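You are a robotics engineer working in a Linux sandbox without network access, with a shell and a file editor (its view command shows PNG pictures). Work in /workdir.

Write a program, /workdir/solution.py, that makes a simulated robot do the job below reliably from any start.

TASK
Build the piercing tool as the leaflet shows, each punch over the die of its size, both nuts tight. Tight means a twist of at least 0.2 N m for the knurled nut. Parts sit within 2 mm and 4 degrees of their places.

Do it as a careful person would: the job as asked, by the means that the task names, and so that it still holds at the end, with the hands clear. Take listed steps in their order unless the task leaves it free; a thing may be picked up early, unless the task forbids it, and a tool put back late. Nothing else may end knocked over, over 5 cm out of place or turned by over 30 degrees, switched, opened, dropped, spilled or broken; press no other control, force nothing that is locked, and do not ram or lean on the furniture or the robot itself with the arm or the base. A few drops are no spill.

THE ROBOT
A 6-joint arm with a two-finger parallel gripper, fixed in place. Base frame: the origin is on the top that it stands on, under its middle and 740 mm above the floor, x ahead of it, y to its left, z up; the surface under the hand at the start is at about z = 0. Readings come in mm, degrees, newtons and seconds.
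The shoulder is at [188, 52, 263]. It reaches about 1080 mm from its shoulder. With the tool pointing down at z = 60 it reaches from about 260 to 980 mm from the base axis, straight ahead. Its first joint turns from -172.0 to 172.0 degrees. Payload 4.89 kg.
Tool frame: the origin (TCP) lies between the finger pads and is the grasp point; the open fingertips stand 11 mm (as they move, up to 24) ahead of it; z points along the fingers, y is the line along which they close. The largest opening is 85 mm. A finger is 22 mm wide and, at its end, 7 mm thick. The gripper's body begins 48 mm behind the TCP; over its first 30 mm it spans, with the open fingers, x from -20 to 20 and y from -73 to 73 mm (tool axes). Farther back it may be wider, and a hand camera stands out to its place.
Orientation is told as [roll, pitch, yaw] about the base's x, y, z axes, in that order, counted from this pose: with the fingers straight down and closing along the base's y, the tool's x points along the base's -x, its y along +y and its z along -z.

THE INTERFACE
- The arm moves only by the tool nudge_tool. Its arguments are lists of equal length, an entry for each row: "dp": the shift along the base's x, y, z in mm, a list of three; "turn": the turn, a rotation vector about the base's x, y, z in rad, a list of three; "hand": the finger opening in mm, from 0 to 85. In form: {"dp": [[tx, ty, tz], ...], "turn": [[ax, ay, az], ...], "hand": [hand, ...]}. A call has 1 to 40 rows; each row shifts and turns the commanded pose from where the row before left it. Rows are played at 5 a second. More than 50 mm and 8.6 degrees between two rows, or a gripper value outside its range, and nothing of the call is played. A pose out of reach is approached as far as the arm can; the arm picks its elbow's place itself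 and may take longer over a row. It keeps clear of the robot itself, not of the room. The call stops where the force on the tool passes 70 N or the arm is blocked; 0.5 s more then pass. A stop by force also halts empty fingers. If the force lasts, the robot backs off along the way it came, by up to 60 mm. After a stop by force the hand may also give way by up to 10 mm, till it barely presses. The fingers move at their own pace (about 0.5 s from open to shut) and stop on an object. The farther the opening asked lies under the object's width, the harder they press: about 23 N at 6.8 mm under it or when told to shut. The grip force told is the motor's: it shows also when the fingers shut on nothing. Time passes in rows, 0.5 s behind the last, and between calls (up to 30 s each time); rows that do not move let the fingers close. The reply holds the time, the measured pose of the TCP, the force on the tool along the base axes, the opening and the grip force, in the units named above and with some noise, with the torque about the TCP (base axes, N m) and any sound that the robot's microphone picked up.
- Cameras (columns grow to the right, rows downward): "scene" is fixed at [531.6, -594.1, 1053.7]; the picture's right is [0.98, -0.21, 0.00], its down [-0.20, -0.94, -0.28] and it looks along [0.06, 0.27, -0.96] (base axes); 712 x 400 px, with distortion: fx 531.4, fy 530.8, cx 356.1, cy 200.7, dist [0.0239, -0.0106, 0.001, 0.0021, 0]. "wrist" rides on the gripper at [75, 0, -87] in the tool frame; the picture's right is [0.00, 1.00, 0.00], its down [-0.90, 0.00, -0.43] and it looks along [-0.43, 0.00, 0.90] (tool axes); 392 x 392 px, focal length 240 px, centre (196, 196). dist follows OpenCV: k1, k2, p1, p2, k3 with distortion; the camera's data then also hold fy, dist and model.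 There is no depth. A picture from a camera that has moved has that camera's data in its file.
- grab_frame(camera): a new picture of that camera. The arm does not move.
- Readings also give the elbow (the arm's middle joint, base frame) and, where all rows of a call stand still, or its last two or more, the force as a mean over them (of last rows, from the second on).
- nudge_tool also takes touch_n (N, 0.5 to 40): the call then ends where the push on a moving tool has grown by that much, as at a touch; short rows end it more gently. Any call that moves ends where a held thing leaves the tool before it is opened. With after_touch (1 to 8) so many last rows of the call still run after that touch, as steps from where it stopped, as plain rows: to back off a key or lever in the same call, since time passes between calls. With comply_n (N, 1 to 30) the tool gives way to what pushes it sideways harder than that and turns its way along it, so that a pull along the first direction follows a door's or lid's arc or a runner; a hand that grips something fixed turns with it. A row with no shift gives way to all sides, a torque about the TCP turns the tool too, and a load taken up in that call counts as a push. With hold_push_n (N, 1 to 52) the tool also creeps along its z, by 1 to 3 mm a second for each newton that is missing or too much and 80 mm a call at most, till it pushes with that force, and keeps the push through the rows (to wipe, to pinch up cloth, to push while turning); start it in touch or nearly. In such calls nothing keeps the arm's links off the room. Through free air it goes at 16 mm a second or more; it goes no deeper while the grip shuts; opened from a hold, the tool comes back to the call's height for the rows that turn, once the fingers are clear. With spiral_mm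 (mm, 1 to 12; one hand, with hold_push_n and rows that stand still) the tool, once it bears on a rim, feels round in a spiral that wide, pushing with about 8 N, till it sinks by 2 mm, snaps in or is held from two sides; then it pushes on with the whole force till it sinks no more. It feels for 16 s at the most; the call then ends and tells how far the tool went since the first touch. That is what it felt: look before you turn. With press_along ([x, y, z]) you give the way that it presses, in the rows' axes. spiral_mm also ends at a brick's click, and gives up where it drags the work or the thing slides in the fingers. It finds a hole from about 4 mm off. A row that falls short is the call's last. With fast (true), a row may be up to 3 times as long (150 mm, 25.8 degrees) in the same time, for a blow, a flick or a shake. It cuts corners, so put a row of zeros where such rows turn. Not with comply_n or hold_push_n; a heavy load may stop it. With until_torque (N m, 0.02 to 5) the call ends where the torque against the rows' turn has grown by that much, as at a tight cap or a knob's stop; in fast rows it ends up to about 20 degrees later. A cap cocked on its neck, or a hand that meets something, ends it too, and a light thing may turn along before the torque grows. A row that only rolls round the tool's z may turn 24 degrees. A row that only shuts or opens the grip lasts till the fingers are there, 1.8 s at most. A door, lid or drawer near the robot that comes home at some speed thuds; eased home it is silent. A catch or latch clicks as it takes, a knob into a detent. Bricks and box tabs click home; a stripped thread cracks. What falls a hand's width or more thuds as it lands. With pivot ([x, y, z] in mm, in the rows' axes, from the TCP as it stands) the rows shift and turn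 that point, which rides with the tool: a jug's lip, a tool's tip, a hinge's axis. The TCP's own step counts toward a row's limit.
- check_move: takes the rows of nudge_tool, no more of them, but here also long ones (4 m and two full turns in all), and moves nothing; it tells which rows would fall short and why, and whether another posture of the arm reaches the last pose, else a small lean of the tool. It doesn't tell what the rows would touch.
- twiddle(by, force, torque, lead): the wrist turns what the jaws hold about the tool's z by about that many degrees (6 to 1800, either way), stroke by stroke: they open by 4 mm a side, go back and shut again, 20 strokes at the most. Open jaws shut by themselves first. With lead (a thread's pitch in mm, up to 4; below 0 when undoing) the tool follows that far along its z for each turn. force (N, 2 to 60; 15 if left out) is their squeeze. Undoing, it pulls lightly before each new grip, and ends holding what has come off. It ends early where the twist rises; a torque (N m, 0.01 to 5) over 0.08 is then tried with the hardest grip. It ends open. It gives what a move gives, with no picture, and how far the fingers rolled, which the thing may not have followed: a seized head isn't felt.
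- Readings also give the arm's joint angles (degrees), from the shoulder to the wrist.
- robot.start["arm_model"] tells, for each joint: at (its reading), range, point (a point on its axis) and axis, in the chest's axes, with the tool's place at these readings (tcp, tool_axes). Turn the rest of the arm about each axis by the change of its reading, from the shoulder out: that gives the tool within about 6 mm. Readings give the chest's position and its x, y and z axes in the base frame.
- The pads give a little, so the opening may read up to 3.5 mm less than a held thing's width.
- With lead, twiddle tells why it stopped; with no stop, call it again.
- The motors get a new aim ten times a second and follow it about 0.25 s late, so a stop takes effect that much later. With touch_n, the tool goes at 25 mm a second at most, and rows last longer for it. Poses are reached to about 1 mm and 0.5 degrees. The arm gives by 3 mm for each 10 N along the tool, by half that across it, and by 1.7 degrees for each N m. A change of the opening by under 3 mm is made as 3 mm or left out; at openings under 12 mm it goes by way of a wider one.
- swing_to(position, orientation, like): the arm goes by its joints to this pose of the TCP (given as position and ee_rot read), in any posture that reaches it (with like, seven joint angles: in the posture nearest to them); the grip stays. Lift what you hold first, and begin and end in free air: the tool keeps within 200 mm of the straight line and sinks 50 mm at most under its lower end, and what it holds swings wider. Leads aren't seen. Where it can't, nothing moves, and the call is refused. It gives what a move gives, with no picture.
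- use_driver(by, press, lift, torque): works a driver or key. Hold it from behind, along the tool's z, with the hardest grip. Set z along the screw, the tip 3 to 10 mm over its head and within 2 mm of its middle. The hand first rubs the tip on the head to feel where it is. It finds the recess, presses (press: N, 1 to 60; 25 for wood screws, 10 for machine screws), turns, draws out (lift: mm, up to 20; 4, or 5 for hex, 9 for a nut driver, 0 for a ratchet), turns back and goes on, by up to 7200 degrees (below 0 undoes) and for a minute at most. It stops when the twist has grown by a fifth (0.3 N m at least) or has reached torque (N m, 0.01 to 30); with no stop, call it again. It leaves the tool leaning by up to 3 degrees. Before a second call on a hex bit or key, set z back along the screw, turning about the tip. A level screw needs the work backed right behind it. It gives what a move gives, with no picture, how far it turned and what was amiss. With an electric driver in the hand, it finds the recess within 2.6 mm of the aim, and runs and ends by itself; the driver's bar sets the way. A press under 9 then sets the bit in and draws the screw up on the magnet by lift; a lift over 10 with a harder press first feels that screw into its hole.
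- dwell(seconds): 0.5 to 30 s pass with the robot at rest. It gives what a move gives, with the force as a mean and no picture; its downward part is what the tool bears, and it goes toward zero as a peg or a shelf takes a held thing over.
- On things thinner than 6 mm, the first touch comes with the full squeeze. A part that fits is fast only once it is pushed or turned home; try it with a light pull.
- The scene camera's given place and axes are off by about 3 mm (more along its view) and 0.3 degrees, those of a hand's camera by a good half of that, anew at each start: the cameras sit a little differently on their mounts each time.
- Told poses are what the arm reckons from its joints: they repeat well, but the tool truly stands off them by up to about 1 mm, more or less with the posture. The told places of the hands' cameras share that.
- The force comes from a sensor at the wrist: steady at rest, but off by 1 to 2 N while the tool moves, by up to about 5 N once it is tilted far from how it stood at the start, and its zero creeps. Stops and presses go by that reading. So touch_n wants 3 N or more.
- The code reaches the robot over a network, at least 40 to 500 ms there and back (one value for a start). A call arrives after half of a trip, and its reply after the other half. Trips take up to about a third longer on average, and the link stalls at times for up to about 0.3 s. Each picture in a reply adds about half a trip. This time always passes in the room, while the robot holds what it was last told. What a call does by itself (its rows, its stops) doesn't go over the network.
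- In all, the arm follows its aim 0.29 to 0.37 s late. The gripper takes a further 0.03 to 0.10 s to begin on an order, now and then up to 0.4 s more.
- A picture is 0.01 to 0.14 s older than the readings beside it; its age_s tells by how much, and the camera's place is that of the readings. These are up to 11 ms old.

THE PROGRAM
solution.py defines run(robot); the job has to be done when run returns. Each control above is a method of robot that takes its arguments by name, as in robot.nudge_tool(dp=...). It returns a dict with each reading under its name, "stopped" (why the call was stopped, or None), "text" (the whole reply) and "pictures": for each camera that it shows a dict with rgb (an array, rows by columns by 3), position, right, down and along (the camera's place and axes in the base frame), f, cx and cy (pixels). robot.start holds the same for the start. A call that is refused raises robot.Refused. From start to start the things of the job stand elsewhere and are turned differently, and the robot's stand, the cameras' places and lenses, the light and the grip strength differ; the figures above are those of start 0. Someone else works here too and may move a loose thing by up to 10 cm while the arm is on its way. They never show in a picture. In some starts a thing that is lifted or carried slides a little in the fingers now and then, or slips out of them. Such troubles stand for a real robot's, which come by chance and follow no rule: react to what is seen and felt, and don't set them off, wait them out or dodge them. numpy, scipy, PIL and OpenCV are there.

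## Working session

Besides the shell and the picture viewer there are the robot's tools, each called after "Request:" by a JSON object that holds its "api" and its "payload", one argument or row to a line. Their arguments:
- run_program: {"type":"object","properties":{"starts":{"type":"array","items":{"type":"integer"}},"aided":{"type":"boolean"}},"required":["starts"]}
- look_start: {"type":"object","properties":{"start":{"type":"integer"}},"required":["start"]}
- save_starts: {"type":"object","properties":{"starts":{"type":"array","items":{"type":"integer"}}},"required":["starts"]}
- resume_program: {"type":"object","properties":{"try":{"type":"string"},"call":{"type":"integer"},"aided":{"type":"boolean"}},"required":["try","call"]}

Start 0 reads:
clock: 0.0
position: [372.3, -415.1, 301.4]
ee_rot: [-0.1, 0.1, 0.0]
ft_force: [0.0, 0.0, 0.0]
moment: [0.0, 0.0, 0.0]
opening: 85.2
grip_force: 0.1
joint angles: [-67.9, 5.0, 0.0, 106.5, 111.5, 90.1, -68.0]
elbow: [79.9, -31.1, 686.0]
chest position: [0.2, -0.2, 262.9]
chest axes: [[1.0, 0.0, 0.0], [0.0, 1.0, 0.0], [0.0, 0.0, 1.0]]
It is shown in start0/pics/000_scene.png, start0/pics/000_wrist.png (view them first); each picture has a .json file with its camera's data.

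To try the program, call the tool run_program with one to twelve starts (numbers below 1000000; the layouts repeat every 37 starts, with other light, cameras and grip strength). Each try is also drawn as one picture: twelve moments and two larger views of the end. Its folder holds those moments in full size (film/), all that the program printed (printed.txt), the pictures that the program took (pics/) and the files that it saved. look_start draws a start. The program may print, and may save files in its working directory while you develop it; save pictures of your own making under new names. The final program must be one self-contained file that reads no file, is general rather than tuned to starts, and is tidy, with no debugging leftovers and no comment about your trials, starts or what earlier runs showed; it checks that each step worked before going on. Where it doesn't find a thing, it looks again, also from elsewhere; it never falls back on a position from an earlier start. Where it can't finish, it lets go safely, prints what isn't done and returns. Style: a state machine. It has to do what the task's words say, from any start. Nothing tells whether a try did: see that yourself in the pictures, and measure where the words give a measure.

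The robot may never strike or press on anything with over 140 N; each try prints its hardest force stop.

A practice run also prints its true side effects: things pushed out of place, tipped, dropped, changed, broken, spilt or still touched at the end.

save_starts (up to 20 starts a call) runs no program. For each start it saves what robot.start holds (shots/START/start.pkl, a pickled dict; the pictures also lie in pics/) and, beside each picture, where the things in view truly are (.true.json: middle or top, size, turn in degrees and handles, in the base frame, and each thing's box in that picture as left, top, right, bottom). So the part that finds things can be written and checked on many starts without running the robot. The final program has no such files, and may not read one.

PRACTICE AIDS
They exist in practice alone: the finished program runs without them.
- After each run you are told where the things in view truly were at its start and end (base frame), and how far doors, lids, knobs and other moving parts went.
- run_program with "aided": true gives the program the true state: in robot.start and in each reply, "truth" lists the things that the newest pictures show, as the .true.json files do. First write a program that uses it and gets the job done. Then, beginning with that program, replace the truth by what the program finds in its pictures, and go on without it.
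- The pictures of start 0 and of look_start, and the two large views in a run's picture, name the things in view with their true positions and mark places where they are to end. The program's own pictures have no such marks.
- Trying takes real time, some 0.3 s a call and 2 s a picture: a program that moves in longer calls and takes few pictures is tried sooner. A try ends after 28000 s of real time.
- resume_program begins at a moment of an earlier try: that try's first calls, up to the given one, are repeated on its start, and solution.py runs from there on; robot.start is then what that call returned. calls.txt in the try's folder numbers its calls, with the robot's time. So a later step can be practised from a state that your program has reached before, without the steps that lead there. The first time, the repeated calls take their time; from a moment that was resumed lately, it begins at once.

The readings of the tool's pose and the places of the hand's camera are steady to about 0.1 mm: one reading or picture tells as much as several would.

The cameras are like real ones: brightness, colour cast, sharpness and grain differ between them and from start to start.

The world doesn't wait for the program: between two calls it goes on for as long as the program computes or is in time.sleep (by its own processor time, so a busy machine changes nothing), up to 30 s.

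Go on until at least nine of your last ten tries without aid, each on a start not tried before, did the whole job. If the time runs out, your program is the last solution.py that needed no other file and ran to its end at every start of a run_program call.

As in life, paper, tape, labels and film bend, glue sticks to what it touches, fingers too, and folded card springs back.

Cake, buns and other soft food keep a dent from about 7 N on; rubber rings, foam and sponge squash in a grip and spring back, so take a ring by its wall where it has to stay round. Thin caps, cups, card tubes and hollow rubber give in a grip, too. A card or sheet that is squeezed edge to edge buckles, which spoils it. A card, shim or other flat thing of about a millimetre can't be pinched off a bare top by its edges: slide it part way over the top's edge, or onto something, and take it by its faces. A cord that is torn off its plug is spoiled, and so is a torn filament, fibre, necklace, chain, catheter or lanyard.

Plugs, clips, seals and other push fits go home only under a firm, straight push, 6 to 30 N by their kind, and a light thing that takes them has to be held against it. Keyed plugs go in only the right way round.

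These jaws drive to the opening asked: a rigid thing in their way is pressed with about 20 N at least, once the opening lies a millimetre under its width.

```bash
cd /workdir; ls -laR . | head -50; cat start0/pics/*.json; nproc; free -g; python3 -c "import cv2, scipy, numpy; print(cv2.__version__, scipy.__version__, numpy.__version__)"; pip list 2>/dev/null
```

```text
.:
total 16
drwxr-xr-x  4 agent agent 4096 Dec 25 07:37 .
drwxr-xr-x 22 root  root  4096 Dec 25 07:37 ..
drwxr-xr-x  2 agent agent 4096 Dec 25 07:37 pics
drwxr-xr-x  3 agent agent 4096 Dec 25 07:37 start0

./pics:
total 8
drwxr-xr-x 2 agent agent 4096 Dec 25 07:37 .
drwxr-xr-x 4 agent agent 4096 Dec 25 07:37 ..

./start0:
total 12
drwxr-xr-x 3 agent agent 4096 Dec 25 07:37 .
drwxr-xr-x 4 agent agent 4096 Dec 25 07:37 ..
drwxr-xr-x 2 agent agent 4096 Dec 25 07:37 pics

./start0/pics:
total 612
drwxr-xr-x 2 agent agent   4096 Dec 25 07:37 .
drwxr-xr-x 3 agent agent   4096 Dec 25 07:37 ..
-rw-r--r-- 1 agent agent    274 Jan  1  1970 000_scene.json
-rw-r--r-- 1 agent agent 399677 Jan  1  1970 000_scene.png
-rw-r--r-- 1 agent agent    194 Jan  1  1970 000_wrist.json
-rw-r--r-- 1 agent agent 204887 Jan  1  1970 000_wrist.png
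{"position": [531.6, -594.1, 1053.7], "right": [0.9772, -0.2123, 0.0], "down": [-0.2037, -0.9379, -0.2809], "along": [0.0596, 0.2745, -0.9597], "f": 531.4, "cx": 356.1, "cy": 200.7, "fy": 530.8, "dist": [0.0239, -0.0106, 0.001, 0.0021, 0], "model": "radial", "age_s": 0.033}{"position": [297.3, -414.4, 389.3], "right": [-0.001, 1.0, -0.0017], "down": [0.9034, 0.0016, 0.4289], "along": [0.4289, -0.0011, -0.9034], "f": 240.4, "cx": 196.0, "cy": 196.0, "age_s": 0.023}2
               total        used        free      shared  buff/cache   available
Mem:               3           0           3           0           0           3
Swap:              0           0           0
4.12.0 1.16.1 2.3.5
```

View /workdir/start0/pics/000_scene.png

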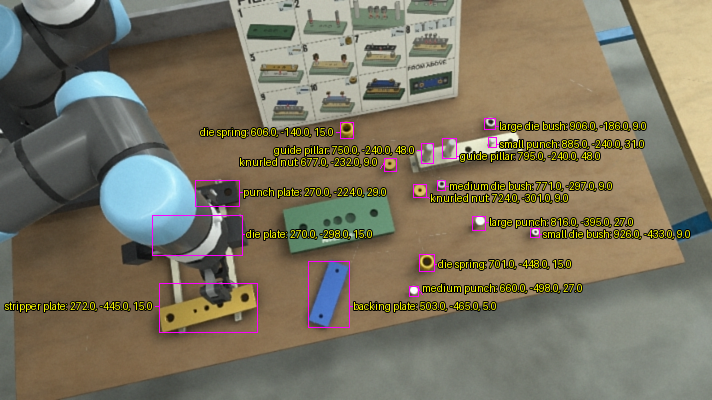

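View /workdir/start0/pics/000_wrist.png

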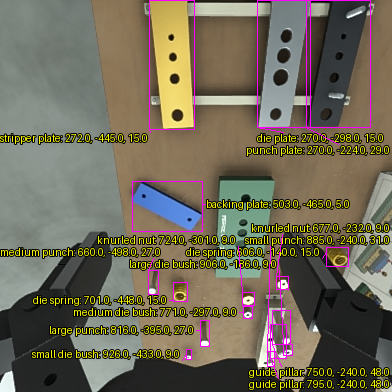

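Request:
{"api": "save_starts", "payload": {
  "starts": [0,1,2,3,4,5,6,7,8,9,10,11,12,13,14,15,16,17,18,19]
}}

```text
shots/0: start.pkl, pics/000_scene.true.json, pics/000_wrist.true.json
shots/1: start.pkl, pics/000_scene.true.json, pics/000_wrist.true.json
shots/2: start.pkl, pics/000_scene.true.json, pics/000_wrist.true.json
shots/3: start.pkl, pics/000_scene.true.json, pics/000_wrist.true.json
shots/4: start.pkl, pics/000_scene.true.json, pics/000_wrist.true.json
shots/5: start.pkl, pics/000_scene.true.json, pics/000_wrist.true.json
shots/6: start.pkl, pics/000_scene.true.json, pics/000_wrist.true.json
shots/7: start.pkl, pics/000_scene.true.json, pics/000_wrist.true.json
shots/8: start.pkl, pics/000_scene.true.json, pics/000_wrist.true.json
shots/9: start.pkl, pics/000_scene.true.json, pics/000_wrist.true.json
shots/10: start.pkl, pics/000_scene.true.json, pics/000_wrist.true.json
shots/11: start.pkl, pics/000_scene.true.json, pics/000_wrist.true.json
shots/12: start.pkl, pics/000_scene.true.json, pics/000_wrist.true.json
start 13: the simulator could not run this start; take another
shots/14: start.pkl, pics/000_scene.true.json, pics/000_wrist.true.json
shots/15: start.pkl, pics/000_scene.true.json, pics/000_wrist.true.json
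shots/16: start.pkl, pics/000_scene.true.json, pics/000_wrist.true.json
shots/17: start.pkl, pics/000_scene.true.json, pics/000_wrist.true.json
shots/18: start.pkl, pics/000_scene.true.json, pics/000_wrist.true.json
shots/19: start.pkl, pics/000_scene.true.json, pics/000_wrist.true.json
```

Request:
{"api": "look_start", "payload": {
  "start": 1
}}

```text
clock: 0.0
position: [616.6, 208.0, 352.9]
ee_rot: [0.0, 0.0, 0.1]
ft_force: [0.0, 0.0, 0.0]
moment: [0.0, 0.0, 0.0]
opening: 85.1
grip_force: 0.0
joint angles: [7.5, 13.0, 0.0, 89.1, 102.1, 90.0, 7.4]
elbow: [154.0, 19.0, 677.0]
chest position: [0.1, 0.1, 263.0]
chest axes: [[1.0, 0.0, 0.0], [0.0, 1.0, 0.0], [0.0, 0.0, 1.0]]
pictures: runs/002_start1/pics/000_scene.png, runs/002_start1/pics/000_wrist.png
```

```bash
cd /workdir; ls -R shots/0 runs; python3 -c "
import json,pickle
for f in ['scene','wrist']:
    d=json.load(open(f'shots/0/pics/000_{f}.true.json'))
    if isinstance(d,list):
        for x in d: print(x)
    else:
        for k,v in d.items():
            if isinstance(v,list):
                print(k)
                for x in v: print('  ',x)
            else: print(k,v)
d=pickle.load(open('shots/0/start.pkl','rb'))
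for k,v in d.items():
    if k=='pictures':
        for c,p in v.items(): print(c,{a:(b if a!='rgb' else b.shape) for a,b in p.items()})
    else: print(k,v)
"; which gcc g++ cc clang; python3 --version; python3 -c "import torch" ; python3 -c "import sklearn"; python3 -c "import matplotlib"; python3 -c "import numba"; ls $(python3 -c "import numpy,os;print(os.path.dirname(os.path.dirname(numpy.__file__)))")
```

```text
runs:
002_start1

runs/002_start1:
pics

runs/002_start1/pics:
000_scene.json
000_scene.png
000_wrist.json
000_wrist.png

shots/0:
pics
start.pkl

shots/0/pics:
000_scene.json
000_scene.png
000_scene.true.json
000_wrist.json
000_wrist.png
000_wrist.true.json
time_s 0.0
things
   {'name': 'guide pillar', 'centre': [750.0, -240.0, 48.0], 'size': [16.0, 16.0, 87.0], 'yaw': 0.0, 'tilt': 0, 'foot_top_z': [4.0, 91.0], 'box': [421, 143, 433, 163]}
   {'name': 'guide pillar', 'centre': [795.0, -240.0, 48.0], 'size': [16.0, 16.0, 87.0], 'yaw': 0.0, 'tilt': 0, 'foot_top_z': [4.0, 91.0], 'box': [442, 138, 456, 158]}
   {'name': 'small die bush', 'centre': [926.0, -433.0, 9.0], 'size': [14.0, 14.0, 17.0], 'yaw': -23.0, 'tilt': 0, 'foot_top_z': [0.0, 17.0], 'box': [530, 228, 539, 237]}
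   {'name': 'medium die bush', 'centre': [771.0, -297.0, 9.0], 'size': [17.0, 17.0, 17.0], 'yaw': -175.0, 'tilt': 0, 'foot_top_z': [0.0, 17.0], 'box': [437, 180, 445, 190]}
   {'name': 'large die bush', 'centre': [906.0, -186.0, 9.0], 'size': [20.0, 20.0, 17.0], 'yaw': -30.0, 'tilt': 0, 'foot_top_z': [0.0, 17.0], 'box': [484, 118, 495, 129]}
   {'name': 'die plate', 'centre': [270.0, -298.0, 15.0], 'size': [180.0, 46.0, 9.0], 'yaw': 0.0, 'tilt': 0, 'foot_top_z': [10.0, 19.0], 'box': [152, 215, 242, 255]}
   {'name': 'stripper plate', 'centre': [272.0, -445.0, 15.0], 'size': [180.0, 46.0, 10.0], 'yaw': 3.0, 'tilt': 0, 'foot_top_z': [10.0, 20.0], 'box': [159, 283, 257, 332]}
   {'name': 'die spring', 'centre': [701.0, -448.0, 15.0], 'size': [27.0, 26.0, 30.0], 'yaw': 85.0, 'tilt': 0, 'foot_top_z': [0.0, 30.0], 'box': [419, 254, 434, 271]}
   {'name': 'die spring', 'centre': [606.0, -140.0, 15.0], 'size': [27.0, 26.0, 30.0], 'yaw': -159.0, 'tilt': 0, 'foot_top_z': [0.0, 30.0], 'box': [340, 122, 353, 138]}
   {'name': 'punch plate', 'centre': [270.0, -224.0, 29.0], 'size': [180.0, 46.0, 38.0], 'yaw': 0.0, 'tilt': 0, 'foot_top_z': [10.0, 48.0], 'box': [195, 180, 239, 206]}
   {'name': 'small punch', 'centre': [885.0, -240.0, 31.0], 'size': [12.0, 12.0, 53.0], 'yaw': 0.0, 'tilt': 0, 'foot_top_z': [4.0, 57.0], 'box': [488, 137, 496, 147]}
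   {'name': 'medium punch', 'centre': [660.0, -498.0, 27.0], 'size': [15.0, 15.0, 53.0], 'yaw': -105.0, 'tilt': 0, 'foot_top_z': [0.0, 53.0], 'box': [409, 286, 418, 296]}
   {'name': 'large punch', 'centre': [816.0, -395.0, 27.0], 'size': [18.0, 18.0, 53.0], 'yaw': -152.0, 'tilt': 0, 'foot_top_z': [0.0, 53.0], 'box': [472, 216, 485, 230]}
   {'name': 'backing plate', 'centre': [503.0, -465.0, 5.0], 'size': [122.0, 40.0, 10.0], 'yaw': -121.0, 'tilt': 0, 'foot_top_z': [0.0, 10.0], 'box': [308, 261, 349, 327]}
   {'name': 'knurled nut', 'centre': [677.0, -232.0, 9.0], 'size': [25.0, 25.0, 18.0], 'yaw': 14.0, 'tilt': 0, 'foot_top_z': [0.0, 18.0], 'box': [384, 158, 396, 171]}
   {'name': 'knurled nut', 'centre': [724.0, -301.0, 9.0], 'size': [25.0, 25.0, 18.0], 'yaw': -60.0, 'tilt': 0, 'foot_top_z': [0.0, 18.0], 'box': [413, 184, 426, 197]}
time_s 0.0
things
   {'name': 'guide pillar', 'centre': [750.0, -240.0, 48.0], 'size': [16.0, 16.0, 87.0], 'yaw': 0.0, 'tilt': 0, 'foot_top_z': [4.0, 91.0], 'box': [272, 310, 290, 344]}
   {'name': 'guide pillar', 'centre': [795.0, -240.0, 48.0], 'size': [16.0, 16.0, 87.0], 'yaw': 0.0, 'tilt': 0, 'foot_top_z': [4.0, 91.0], 'box': [270, 324, 286, 358]}
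   {'name': 'small die bush', 'centre': [926.0, -433.0, 9.0], 'size': [14.0, 14.0, 17.0], 'yaw': -23.0, 'tilt': 0, 'foot_top_z': [0.0, 17.0], 'box': [186, 349, 191, 359]}
   {'name': 'medium die bush', 'centre': [771.0, -297.0, 9.0], 'size': [17.0, 17.0, 17.0], 'yaw': -175.0, 'tilt': 0, 'foot_top_z': [0.0, 17.0], 'box': [243, 306, 252, 318]}
   {'name': 'large die bush', 'centre': [906.0, -186.0, 9.0], 'size': [20.0, 20.0, 17.0], 'yaw': -30.0, 'tilt': 0, 'foot_top_z': [0.0, 17.0], 'box': [283, 344, 292, 355]}
   {'name': 'die plate', 'centre': [270.0, -298.0, 15.0], 'size': [180.0, 46.0, 9.0], 'yaw': 0.0, 'tilt': 0, 'foot_top_z': [10.0, 19.0], 'box': [257, 0, 310, 127]}
   {'name': 'stripper plate', 'centre': [272.0, -445.0, 15.0], 'size': [180.0, 46.0, 10.0], 'yaw': 3.0, 'tilt': 0, 'foot_top_z': [10.0, 20.0], 'box': [149, 0, 194, 129]}
   {'name': 'die spring', 'centre': [701.0, -448.0, 15.0], 'size': [27.0, 26.0, 30.0], 'yaw': 85.0, 'tilt': 0, 'foot_top_z': [0.0, 30.0], 'box': [173, 282, 187, 301]}
   {'name': 'die spring', 'centre': [606.0, -140.0, 15.0], 'size': [27.0, 26.0, 30.0], 'yaw': -159.0, 'tilt': 0, 'foot_top_z': [0.0, 30.0], 'box': [326, 247, 348, 266]}
   {'name': 'punch plate', 'centre': [270.0, -224.0, 29.0], 'size': [180.0, 46.0, 38.0], 'yaw': 0.0, 'tilt': 0, 'foot_top_z': [10.0, 48.0], 'box': [306, 0, 370, 127]}
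   {'name': 'small punch', 'centre': [885.0, -240.0, 31.0], 'size': [12.0, 12.0, 53.0], 'yaw': 0.0, 'tilt': 0, 'foot_top_z': [4.0, 57.0], 'box': [267, 351, 274, 366]}
   {'name': 'medium punch', 'centre': [660.0, -498.0, 27.0], 'size': [15.0, 15.0, 53.0], 'yaw': -105.0, 'tilt': 0, 'foot_top_z': [0.0, 53.0], 'box': [148, 270, 158, 294]}
   {'name': 'large punch', 'centre': [816.0, -395.0, 27.0], 'size': [18.0, 18.0, 53.0], 'yaw': -152.0, 'tilt': 0, 'foot_top_z': [0.0, 53.0], 'box': [200, 320, 209, 346]}
   {'name': 'backing plate', 'centre': [503.0, -465.0, 5.0], 'size': [122.0, 40.0, 10.0], 'yaw': -121.0, 'tilt': 0, 'foot_top_z': [0.0, 10.0], 'box': [132, 181, 202, 231]}
   {'name': 'knurled nut', 'centre': [677.0, -232.0, 9.0], 'size': [25.0, 25.0, 18.0], 'yaw': 14.0, 'tilt': 0, 'foot_top_z': [0.0, 18.0], 'box': [276, 276, 288, 289]}
   {'name': 'knurled nut', 'centre': [724.0, -301.0, 9.0], 'size': [25.0, 25.0, 18.0], 'yaw': -60.0, 'tilt': 0, 'foot_top_z': [0.0, 18.0], 'box': [242, 292, 254, 305]}
stopped None
text clock: 0.0
position: [372.3, -415.1, 301.4]
ee_rot: [-0.1, 0.1, 0.0]
ft_force: [0.0, 0.0, 0.0]
moment: [0.0, 0.0, 0.0]
opening: 85.2
grip_force: 0.1
joint angles: [-67.9, 5.0, 0.0, 106.5, 111.5, 90.1, -68.0]
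elbow: [79.9, -31.1, 686.0]
chest position: [0.2, -0.2, 262.9]
chest axes: [[1.0, 0.0, 0.0], [0.0, 1.0, 0.0], [0.0, 0.0, 1.0]]
clock 0.0
position [372.3, -415.1, 301.4]
ee_rot [-0.1, 0.1, 0.0]
ft_force [0.0, 0.0, 0.0]
moment [0.0, 0.0, 0.0]
opening 85.2
grip_force 0.1
joint angles [-67.9, 5.0, 0.0, 106.5, 111.5, 90.1, -68.0]
elbow [79.9, -31.1, 686.0]
chest position [0.2, -0.2, 262.9]
chest axes [[1.0, 0.0, 0.0], [0.0, 1.0, 0.0], [0.0, 0.0, 1.0]]
scene {'position': array([ 531.6, -594.1, 1053.7]), 'right': array([ 0.9772, -0.2123,  0.    ]), 'down': array([-0.2037, -0.9379, -0.2809]), 'along': array([ 0.0596,  0.2745, -0.9597]), 'f': 531.4, 'cx': 356.1, 'cy': 200.7, 'fy': 530.8, 'dist': array([ 0.0239, -0.0106,  0.001 ,  0.0021,  0.    ]), 'model': 'radial', 'age_s': 0.033, 'rgb': (400, 712, 3)}
wrist {'position': array([ 297.3, -414.4,  389.3]), 'right': array([-0.001 ,  1.    , -0.0017]), 'down': array([0.9034, 0.0016, 0.4289]), 'along': array([ 0.4289, -0.0011, -0.9034]), 'f': 240.4, 'cx': 196.0, 'cy': 196.0, 'age_s': 0.023, 'rgb': (392, 392, 3)}
arm_model {'at': [-67.94, 4.96, 0.0, 106.46, 111.49, 90.09, -67.97], 'range': [[-170.0, 170.0], [-95.0, 112.0], [0.0, 0.0], [2.0, 164.0], [-66.0, 273.0], [-170.0, 170.0], [-175.0, 175.0]], 'point': [[60.0, 0.0, 0.0], [187.9, 51.8, 0.0], [187.9, 51.8, 0.0], [80.3, -31.5, 423.4], [217.3, -369.7, 280.3], [335.0, -322.0, 280.3], [372.5, -414.8, 180.4]], 'axis': [[0.0, 0.0, 1.0], [0.9268, 0.3756, 0.0], [0.0, 0.0, 0.0], [0.9268, 0.3756, 0.0], [-0.9268, -0.3756, 0.0], [-0.3756, 0.9268, -0.0012], [-0.0009, -0.0017, -1.0]], 'slides': [False, False, False, False, False, False, False], 'tcp': [372.4, -415.1, 38.4], 'tool_axes': [[-1.0, -0.0005, 0.0009], [-0.0005, 1.0, -0.0017], [-0.0009, -0.0017, -1.0]]}
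Python 3.13.15
OpenGL
PIL
__pycache__
absl
absl_py-2.2.2.dist-info
etils
etils-1.12.0.dist-info
fsspec
fsspec-2024.12.0.dist-info
glfw
glfw-2.10.0.dist-info
importlib_resources
importlib_resources-6.4.4.dist-info
mujoco
mujoco-3.10.0.dist-info
mujoco.libs
numpy
numpy-2.3.5.dist-info
numpy.libs
pillow-12.3.0.dist-info
pillow.libs
pyopengl-3.1.10.dist-info
scipy
scipy-1.16.1.dist-info
scipy.libs
typing_extensions-4.15.0.dist-info
typing_extensions.py
zipp
zipp-3.21.0.dist-infowhich: no gcc in (/usr/local/sbin:/usr/local/bin:/usr/sbin:/usr/bin:/sbin:/bin)
which: no g++ in (/usr/local/sbin:/usr/local/bin:/usr/sbin:/usr/bin:/sbin:/bin)
which: no cc in (/usr/local/sbin:/usr/local/bin:/usr/sbin:/usr/bin:/sbin:/bin)
which: no clang in (/usr/local/sbin:/usr/local/bin:/usr/sbin:/usr/bin:/sbin:/bin)
Traceback (most recent call last):
  File "<string>", line 1, in <module>
    import torch
ModuleNotFoundError: No module named 'torch'
Traceback (most recent call last):
  File "<string>", line 1, in <module>
    import sklearn
ModuleNotFoundError: No module named 'sklearn'
Traceback (most recent call last):
  File "<string>", line 1, in <module>
    import matplotlib
ModuleNotFoundError: No module named 'matplotlib'
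Traceback (most recent call last):
  File "<string>", line 1, in <module>
    import numba
ModuleNotFoundError: No module named 'numba'
```

View /workdir/runs/002_start1/pics/000_scene.png

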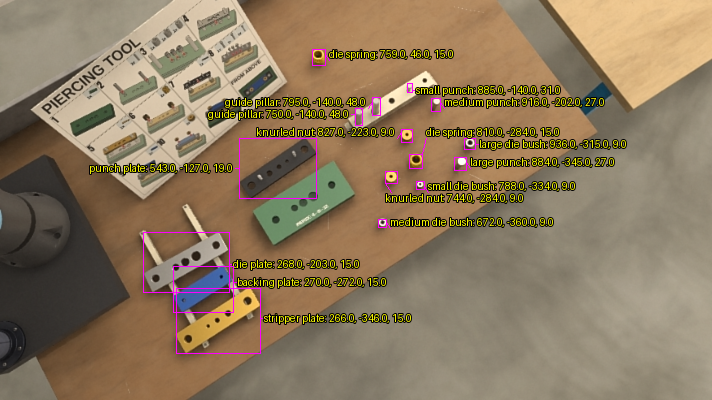

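View /workdir/runs/002_start1/pics/000_wrist.png

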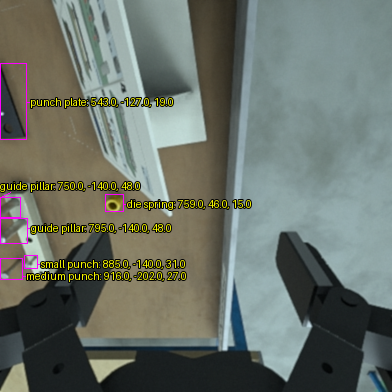

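```bash
cd /workdir; mkdir -p tmp; python3 -c "
import cv2,numpy as np,glob,os
S=[s for s in range(20) if os.path.exists(f'shots/{s}/pics/000_scene.png')]
for k in range(0,len(S),6):
    ims=[]
    for s in S[k:k+6]:
        im=cv2.imread(f'shots/{s}/pics/000_scene.png'); cv2.putText(im,str(s),(5,25),0,0.9,(0,0,255),2); ims.append(im)
    while len(ims)<6: ims.append(ims[0]*0)
    cv2.imwrite(f'tmp/m{k//6}.png',np.vstack([np.hstack(ims[i:i+2]) for i in (0,2,4)]))
"
```

```text
(no output)
```

View /workdir/tmp/m0.png

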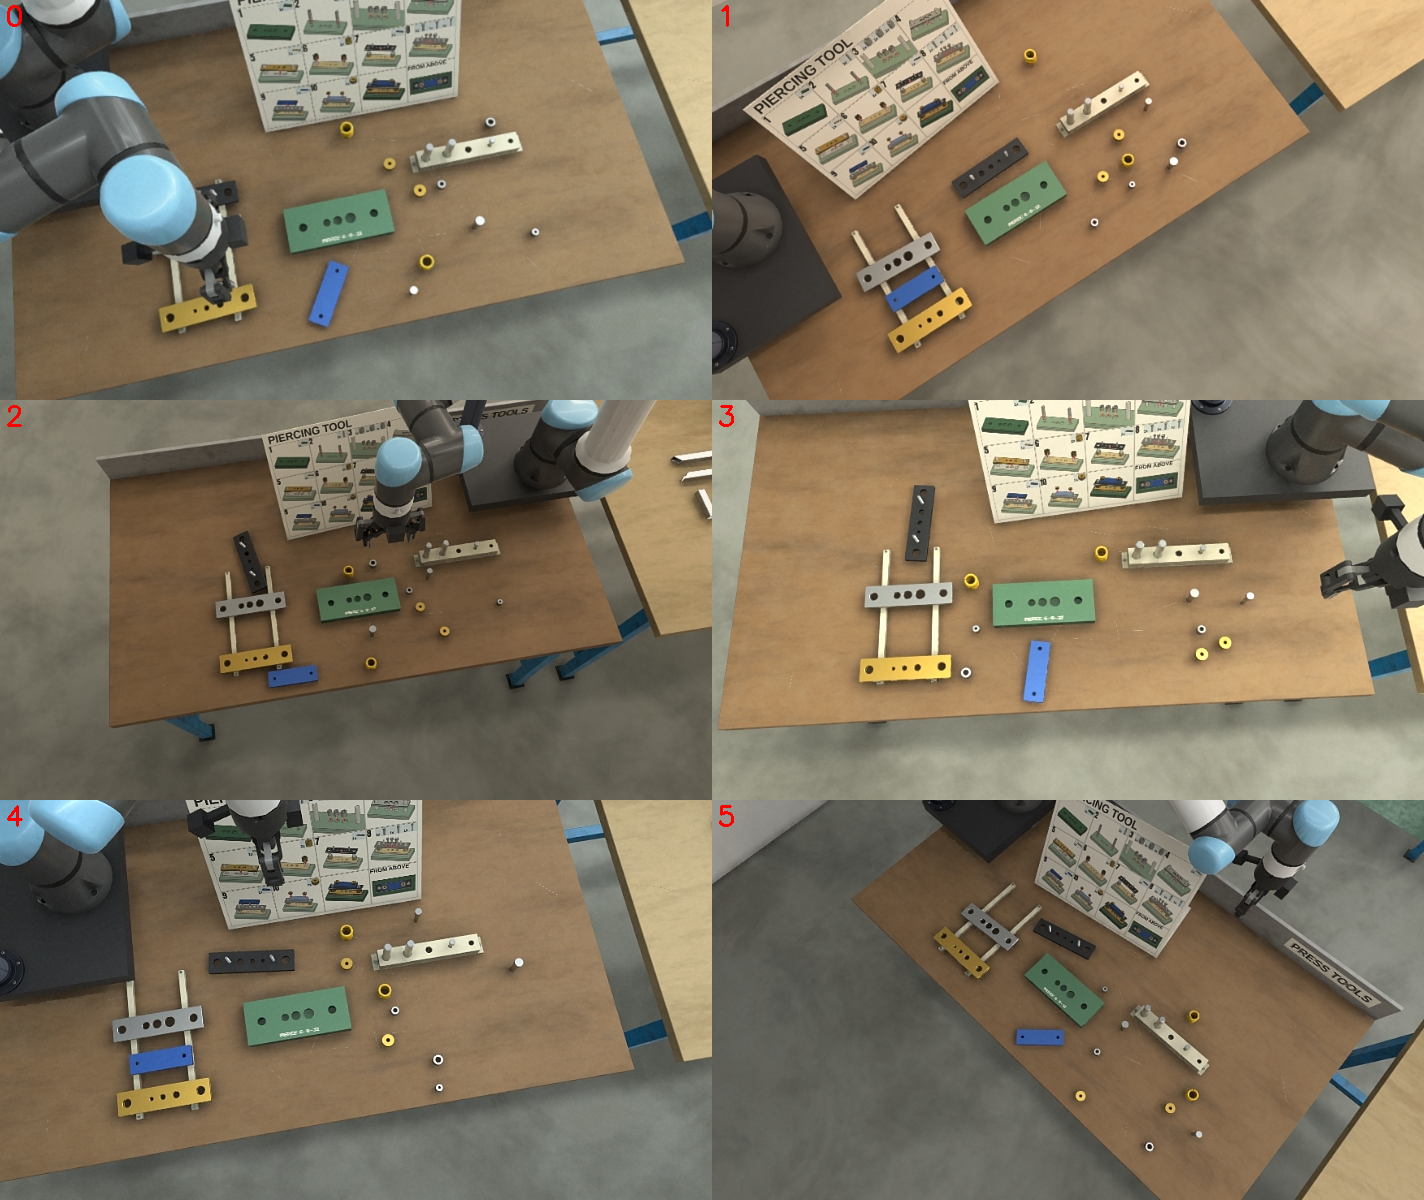

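View /workdir/tmp/m1.png

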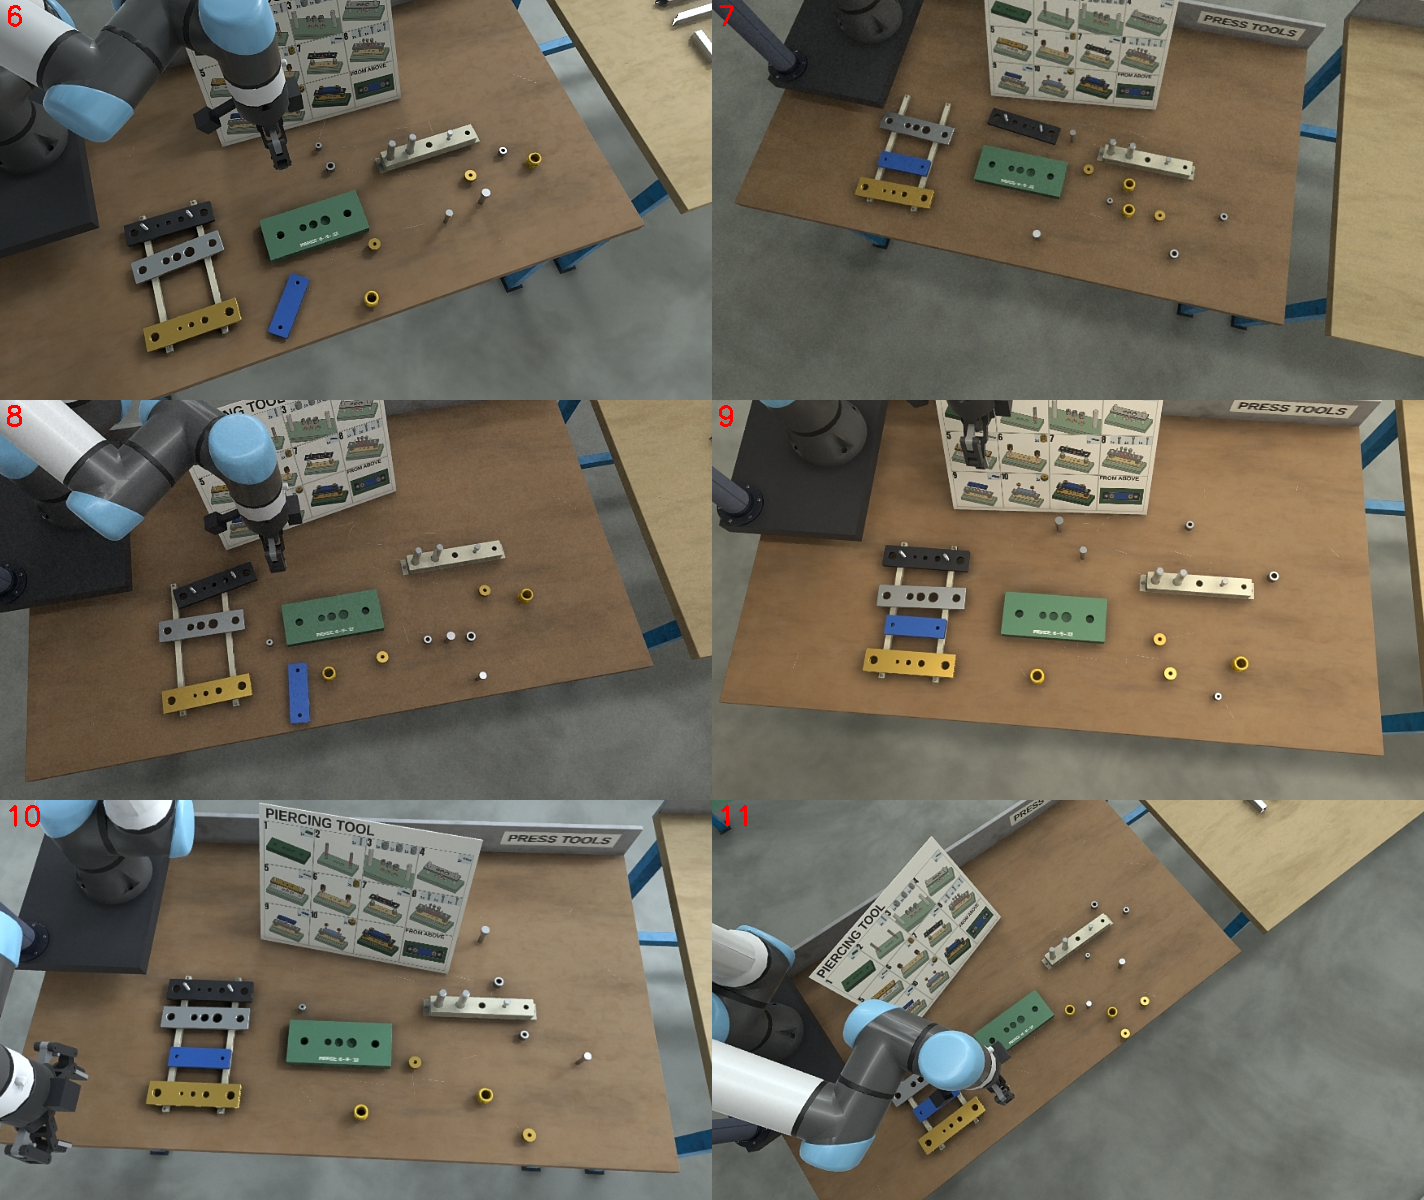

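View /workdir/tmp/m2.png

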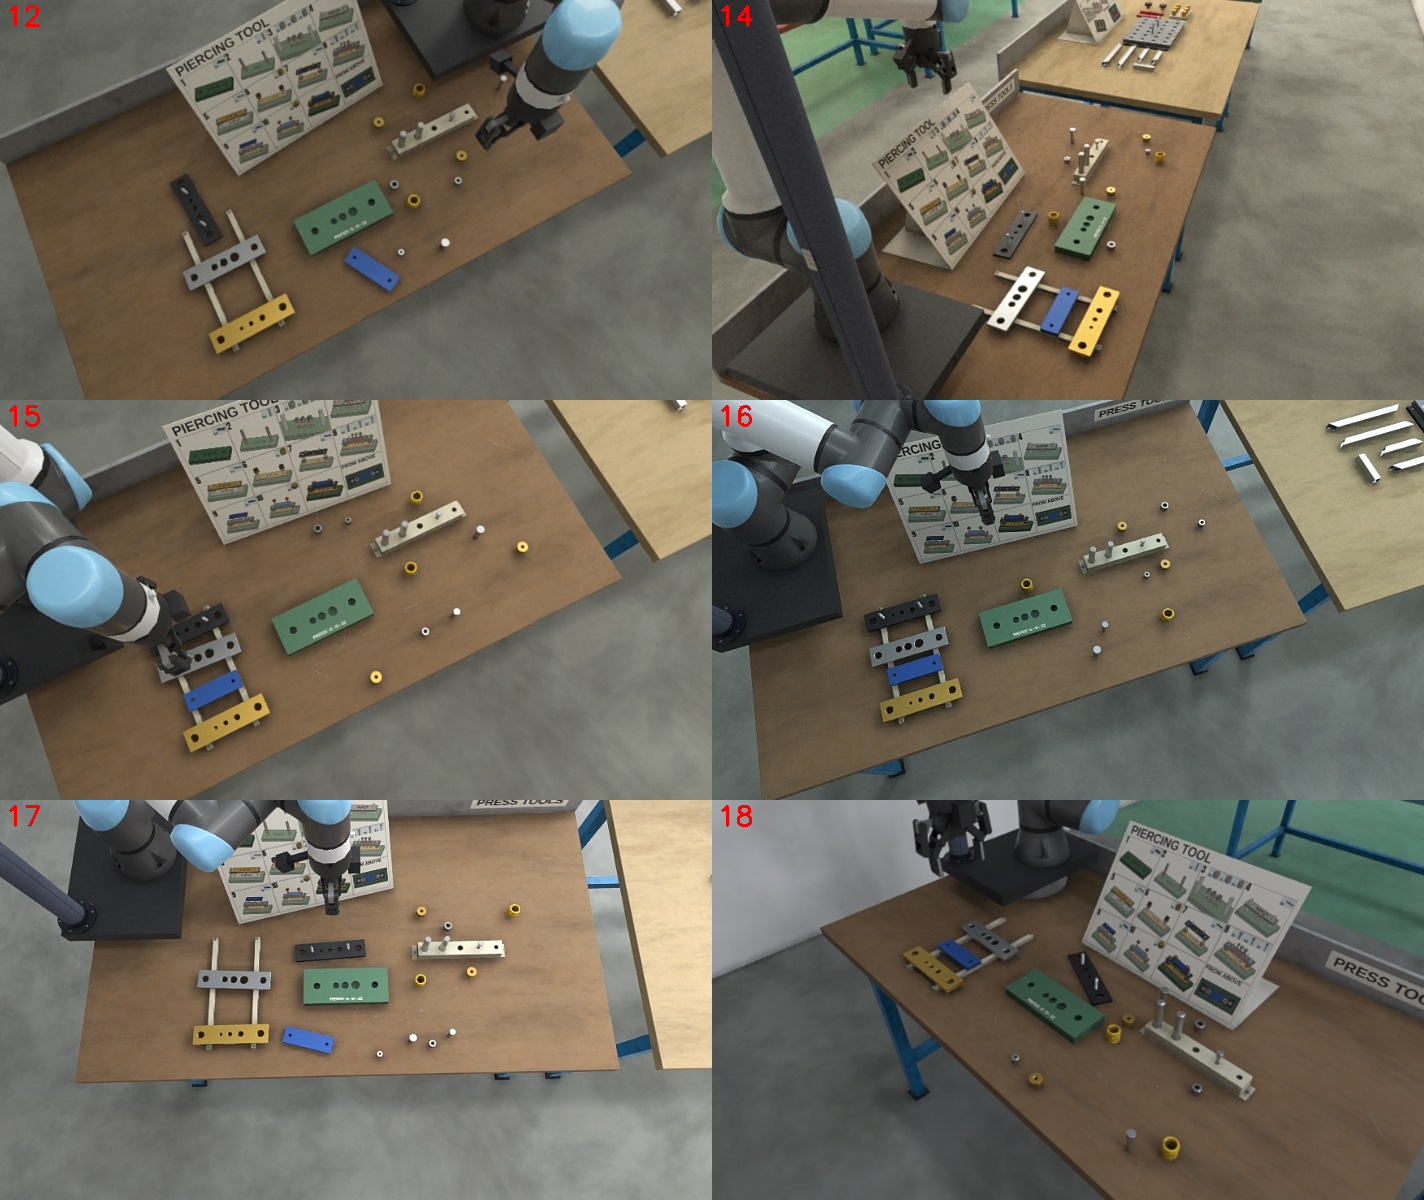

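Request:
{"api": "save_starts", "payload": {
  "starts": [20,21,22,23,24,25,26,27,28,29,30,31,32,33,34,35,36,37,38,50]
}}

```text
shots/20: start.pkl, pics/000_scene.true.json, pics/000_wrist.true.json
shots/21: start.pkl, pics/000_scene.true.json, pics/000_wrist.true.json
shots/22: start.pkl, pics/000_scene.true.json, pics/000_wrist.true.json
shots/23: start.pkl, pics/000_scene.true.json, pics/000_wrist.true.json
shots/24: start.pkl, pics/000_scene.true.json, pics/000_wrist.true.json
shots/25: start.pkl, pics/000_scene.true.json, pics/000_wrist.true.json
shots/26: start.pkl, pics/000_scene.true.json, pics/000_wrist.true.json
shots/27: start.pkl, pics/000_scene.true.json, pics/000_wrist.true.json
shots/28: start.pkl, pics/000_scene.true.json, pics/000_wrist.true.json
shots/29: start.pkl, pics/000_scene.true.json, pics/000_wrist.true.json
shots/30: start.pkl, pics/000_scene.true.json, pics/000_wrist.true.json
shots/31: start.pkl, pics/000_scene.true.json, pics/000_wrist.true.json
shots/32: start.pkl, pics/000_scene.true.json, pics/000_wrist.true.json
shots/33: start.pkl, pics/000_scene.true.json, pics/000_wrist.true.json
shots/34: start.pkl, pics/000_scene.true.json, pics/000_wrist.true.json
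shots/35: start.pkl, pics/000_scene.true.json, pics/000_wrist.true.json
shots/36: start.pkl, pics/000_scene.true.json, pics/000_wrist.true.json
shots/37: start.pkl, pics/000_scene.true.json, pics/000_wrist.true.json
shots/38: start.pkl, pics/000_scene.true.json, pics/000_wrist.true.json
shots/50: start.pkl, pics/000_scene.true.json, pics/000_wrist.true.json
```

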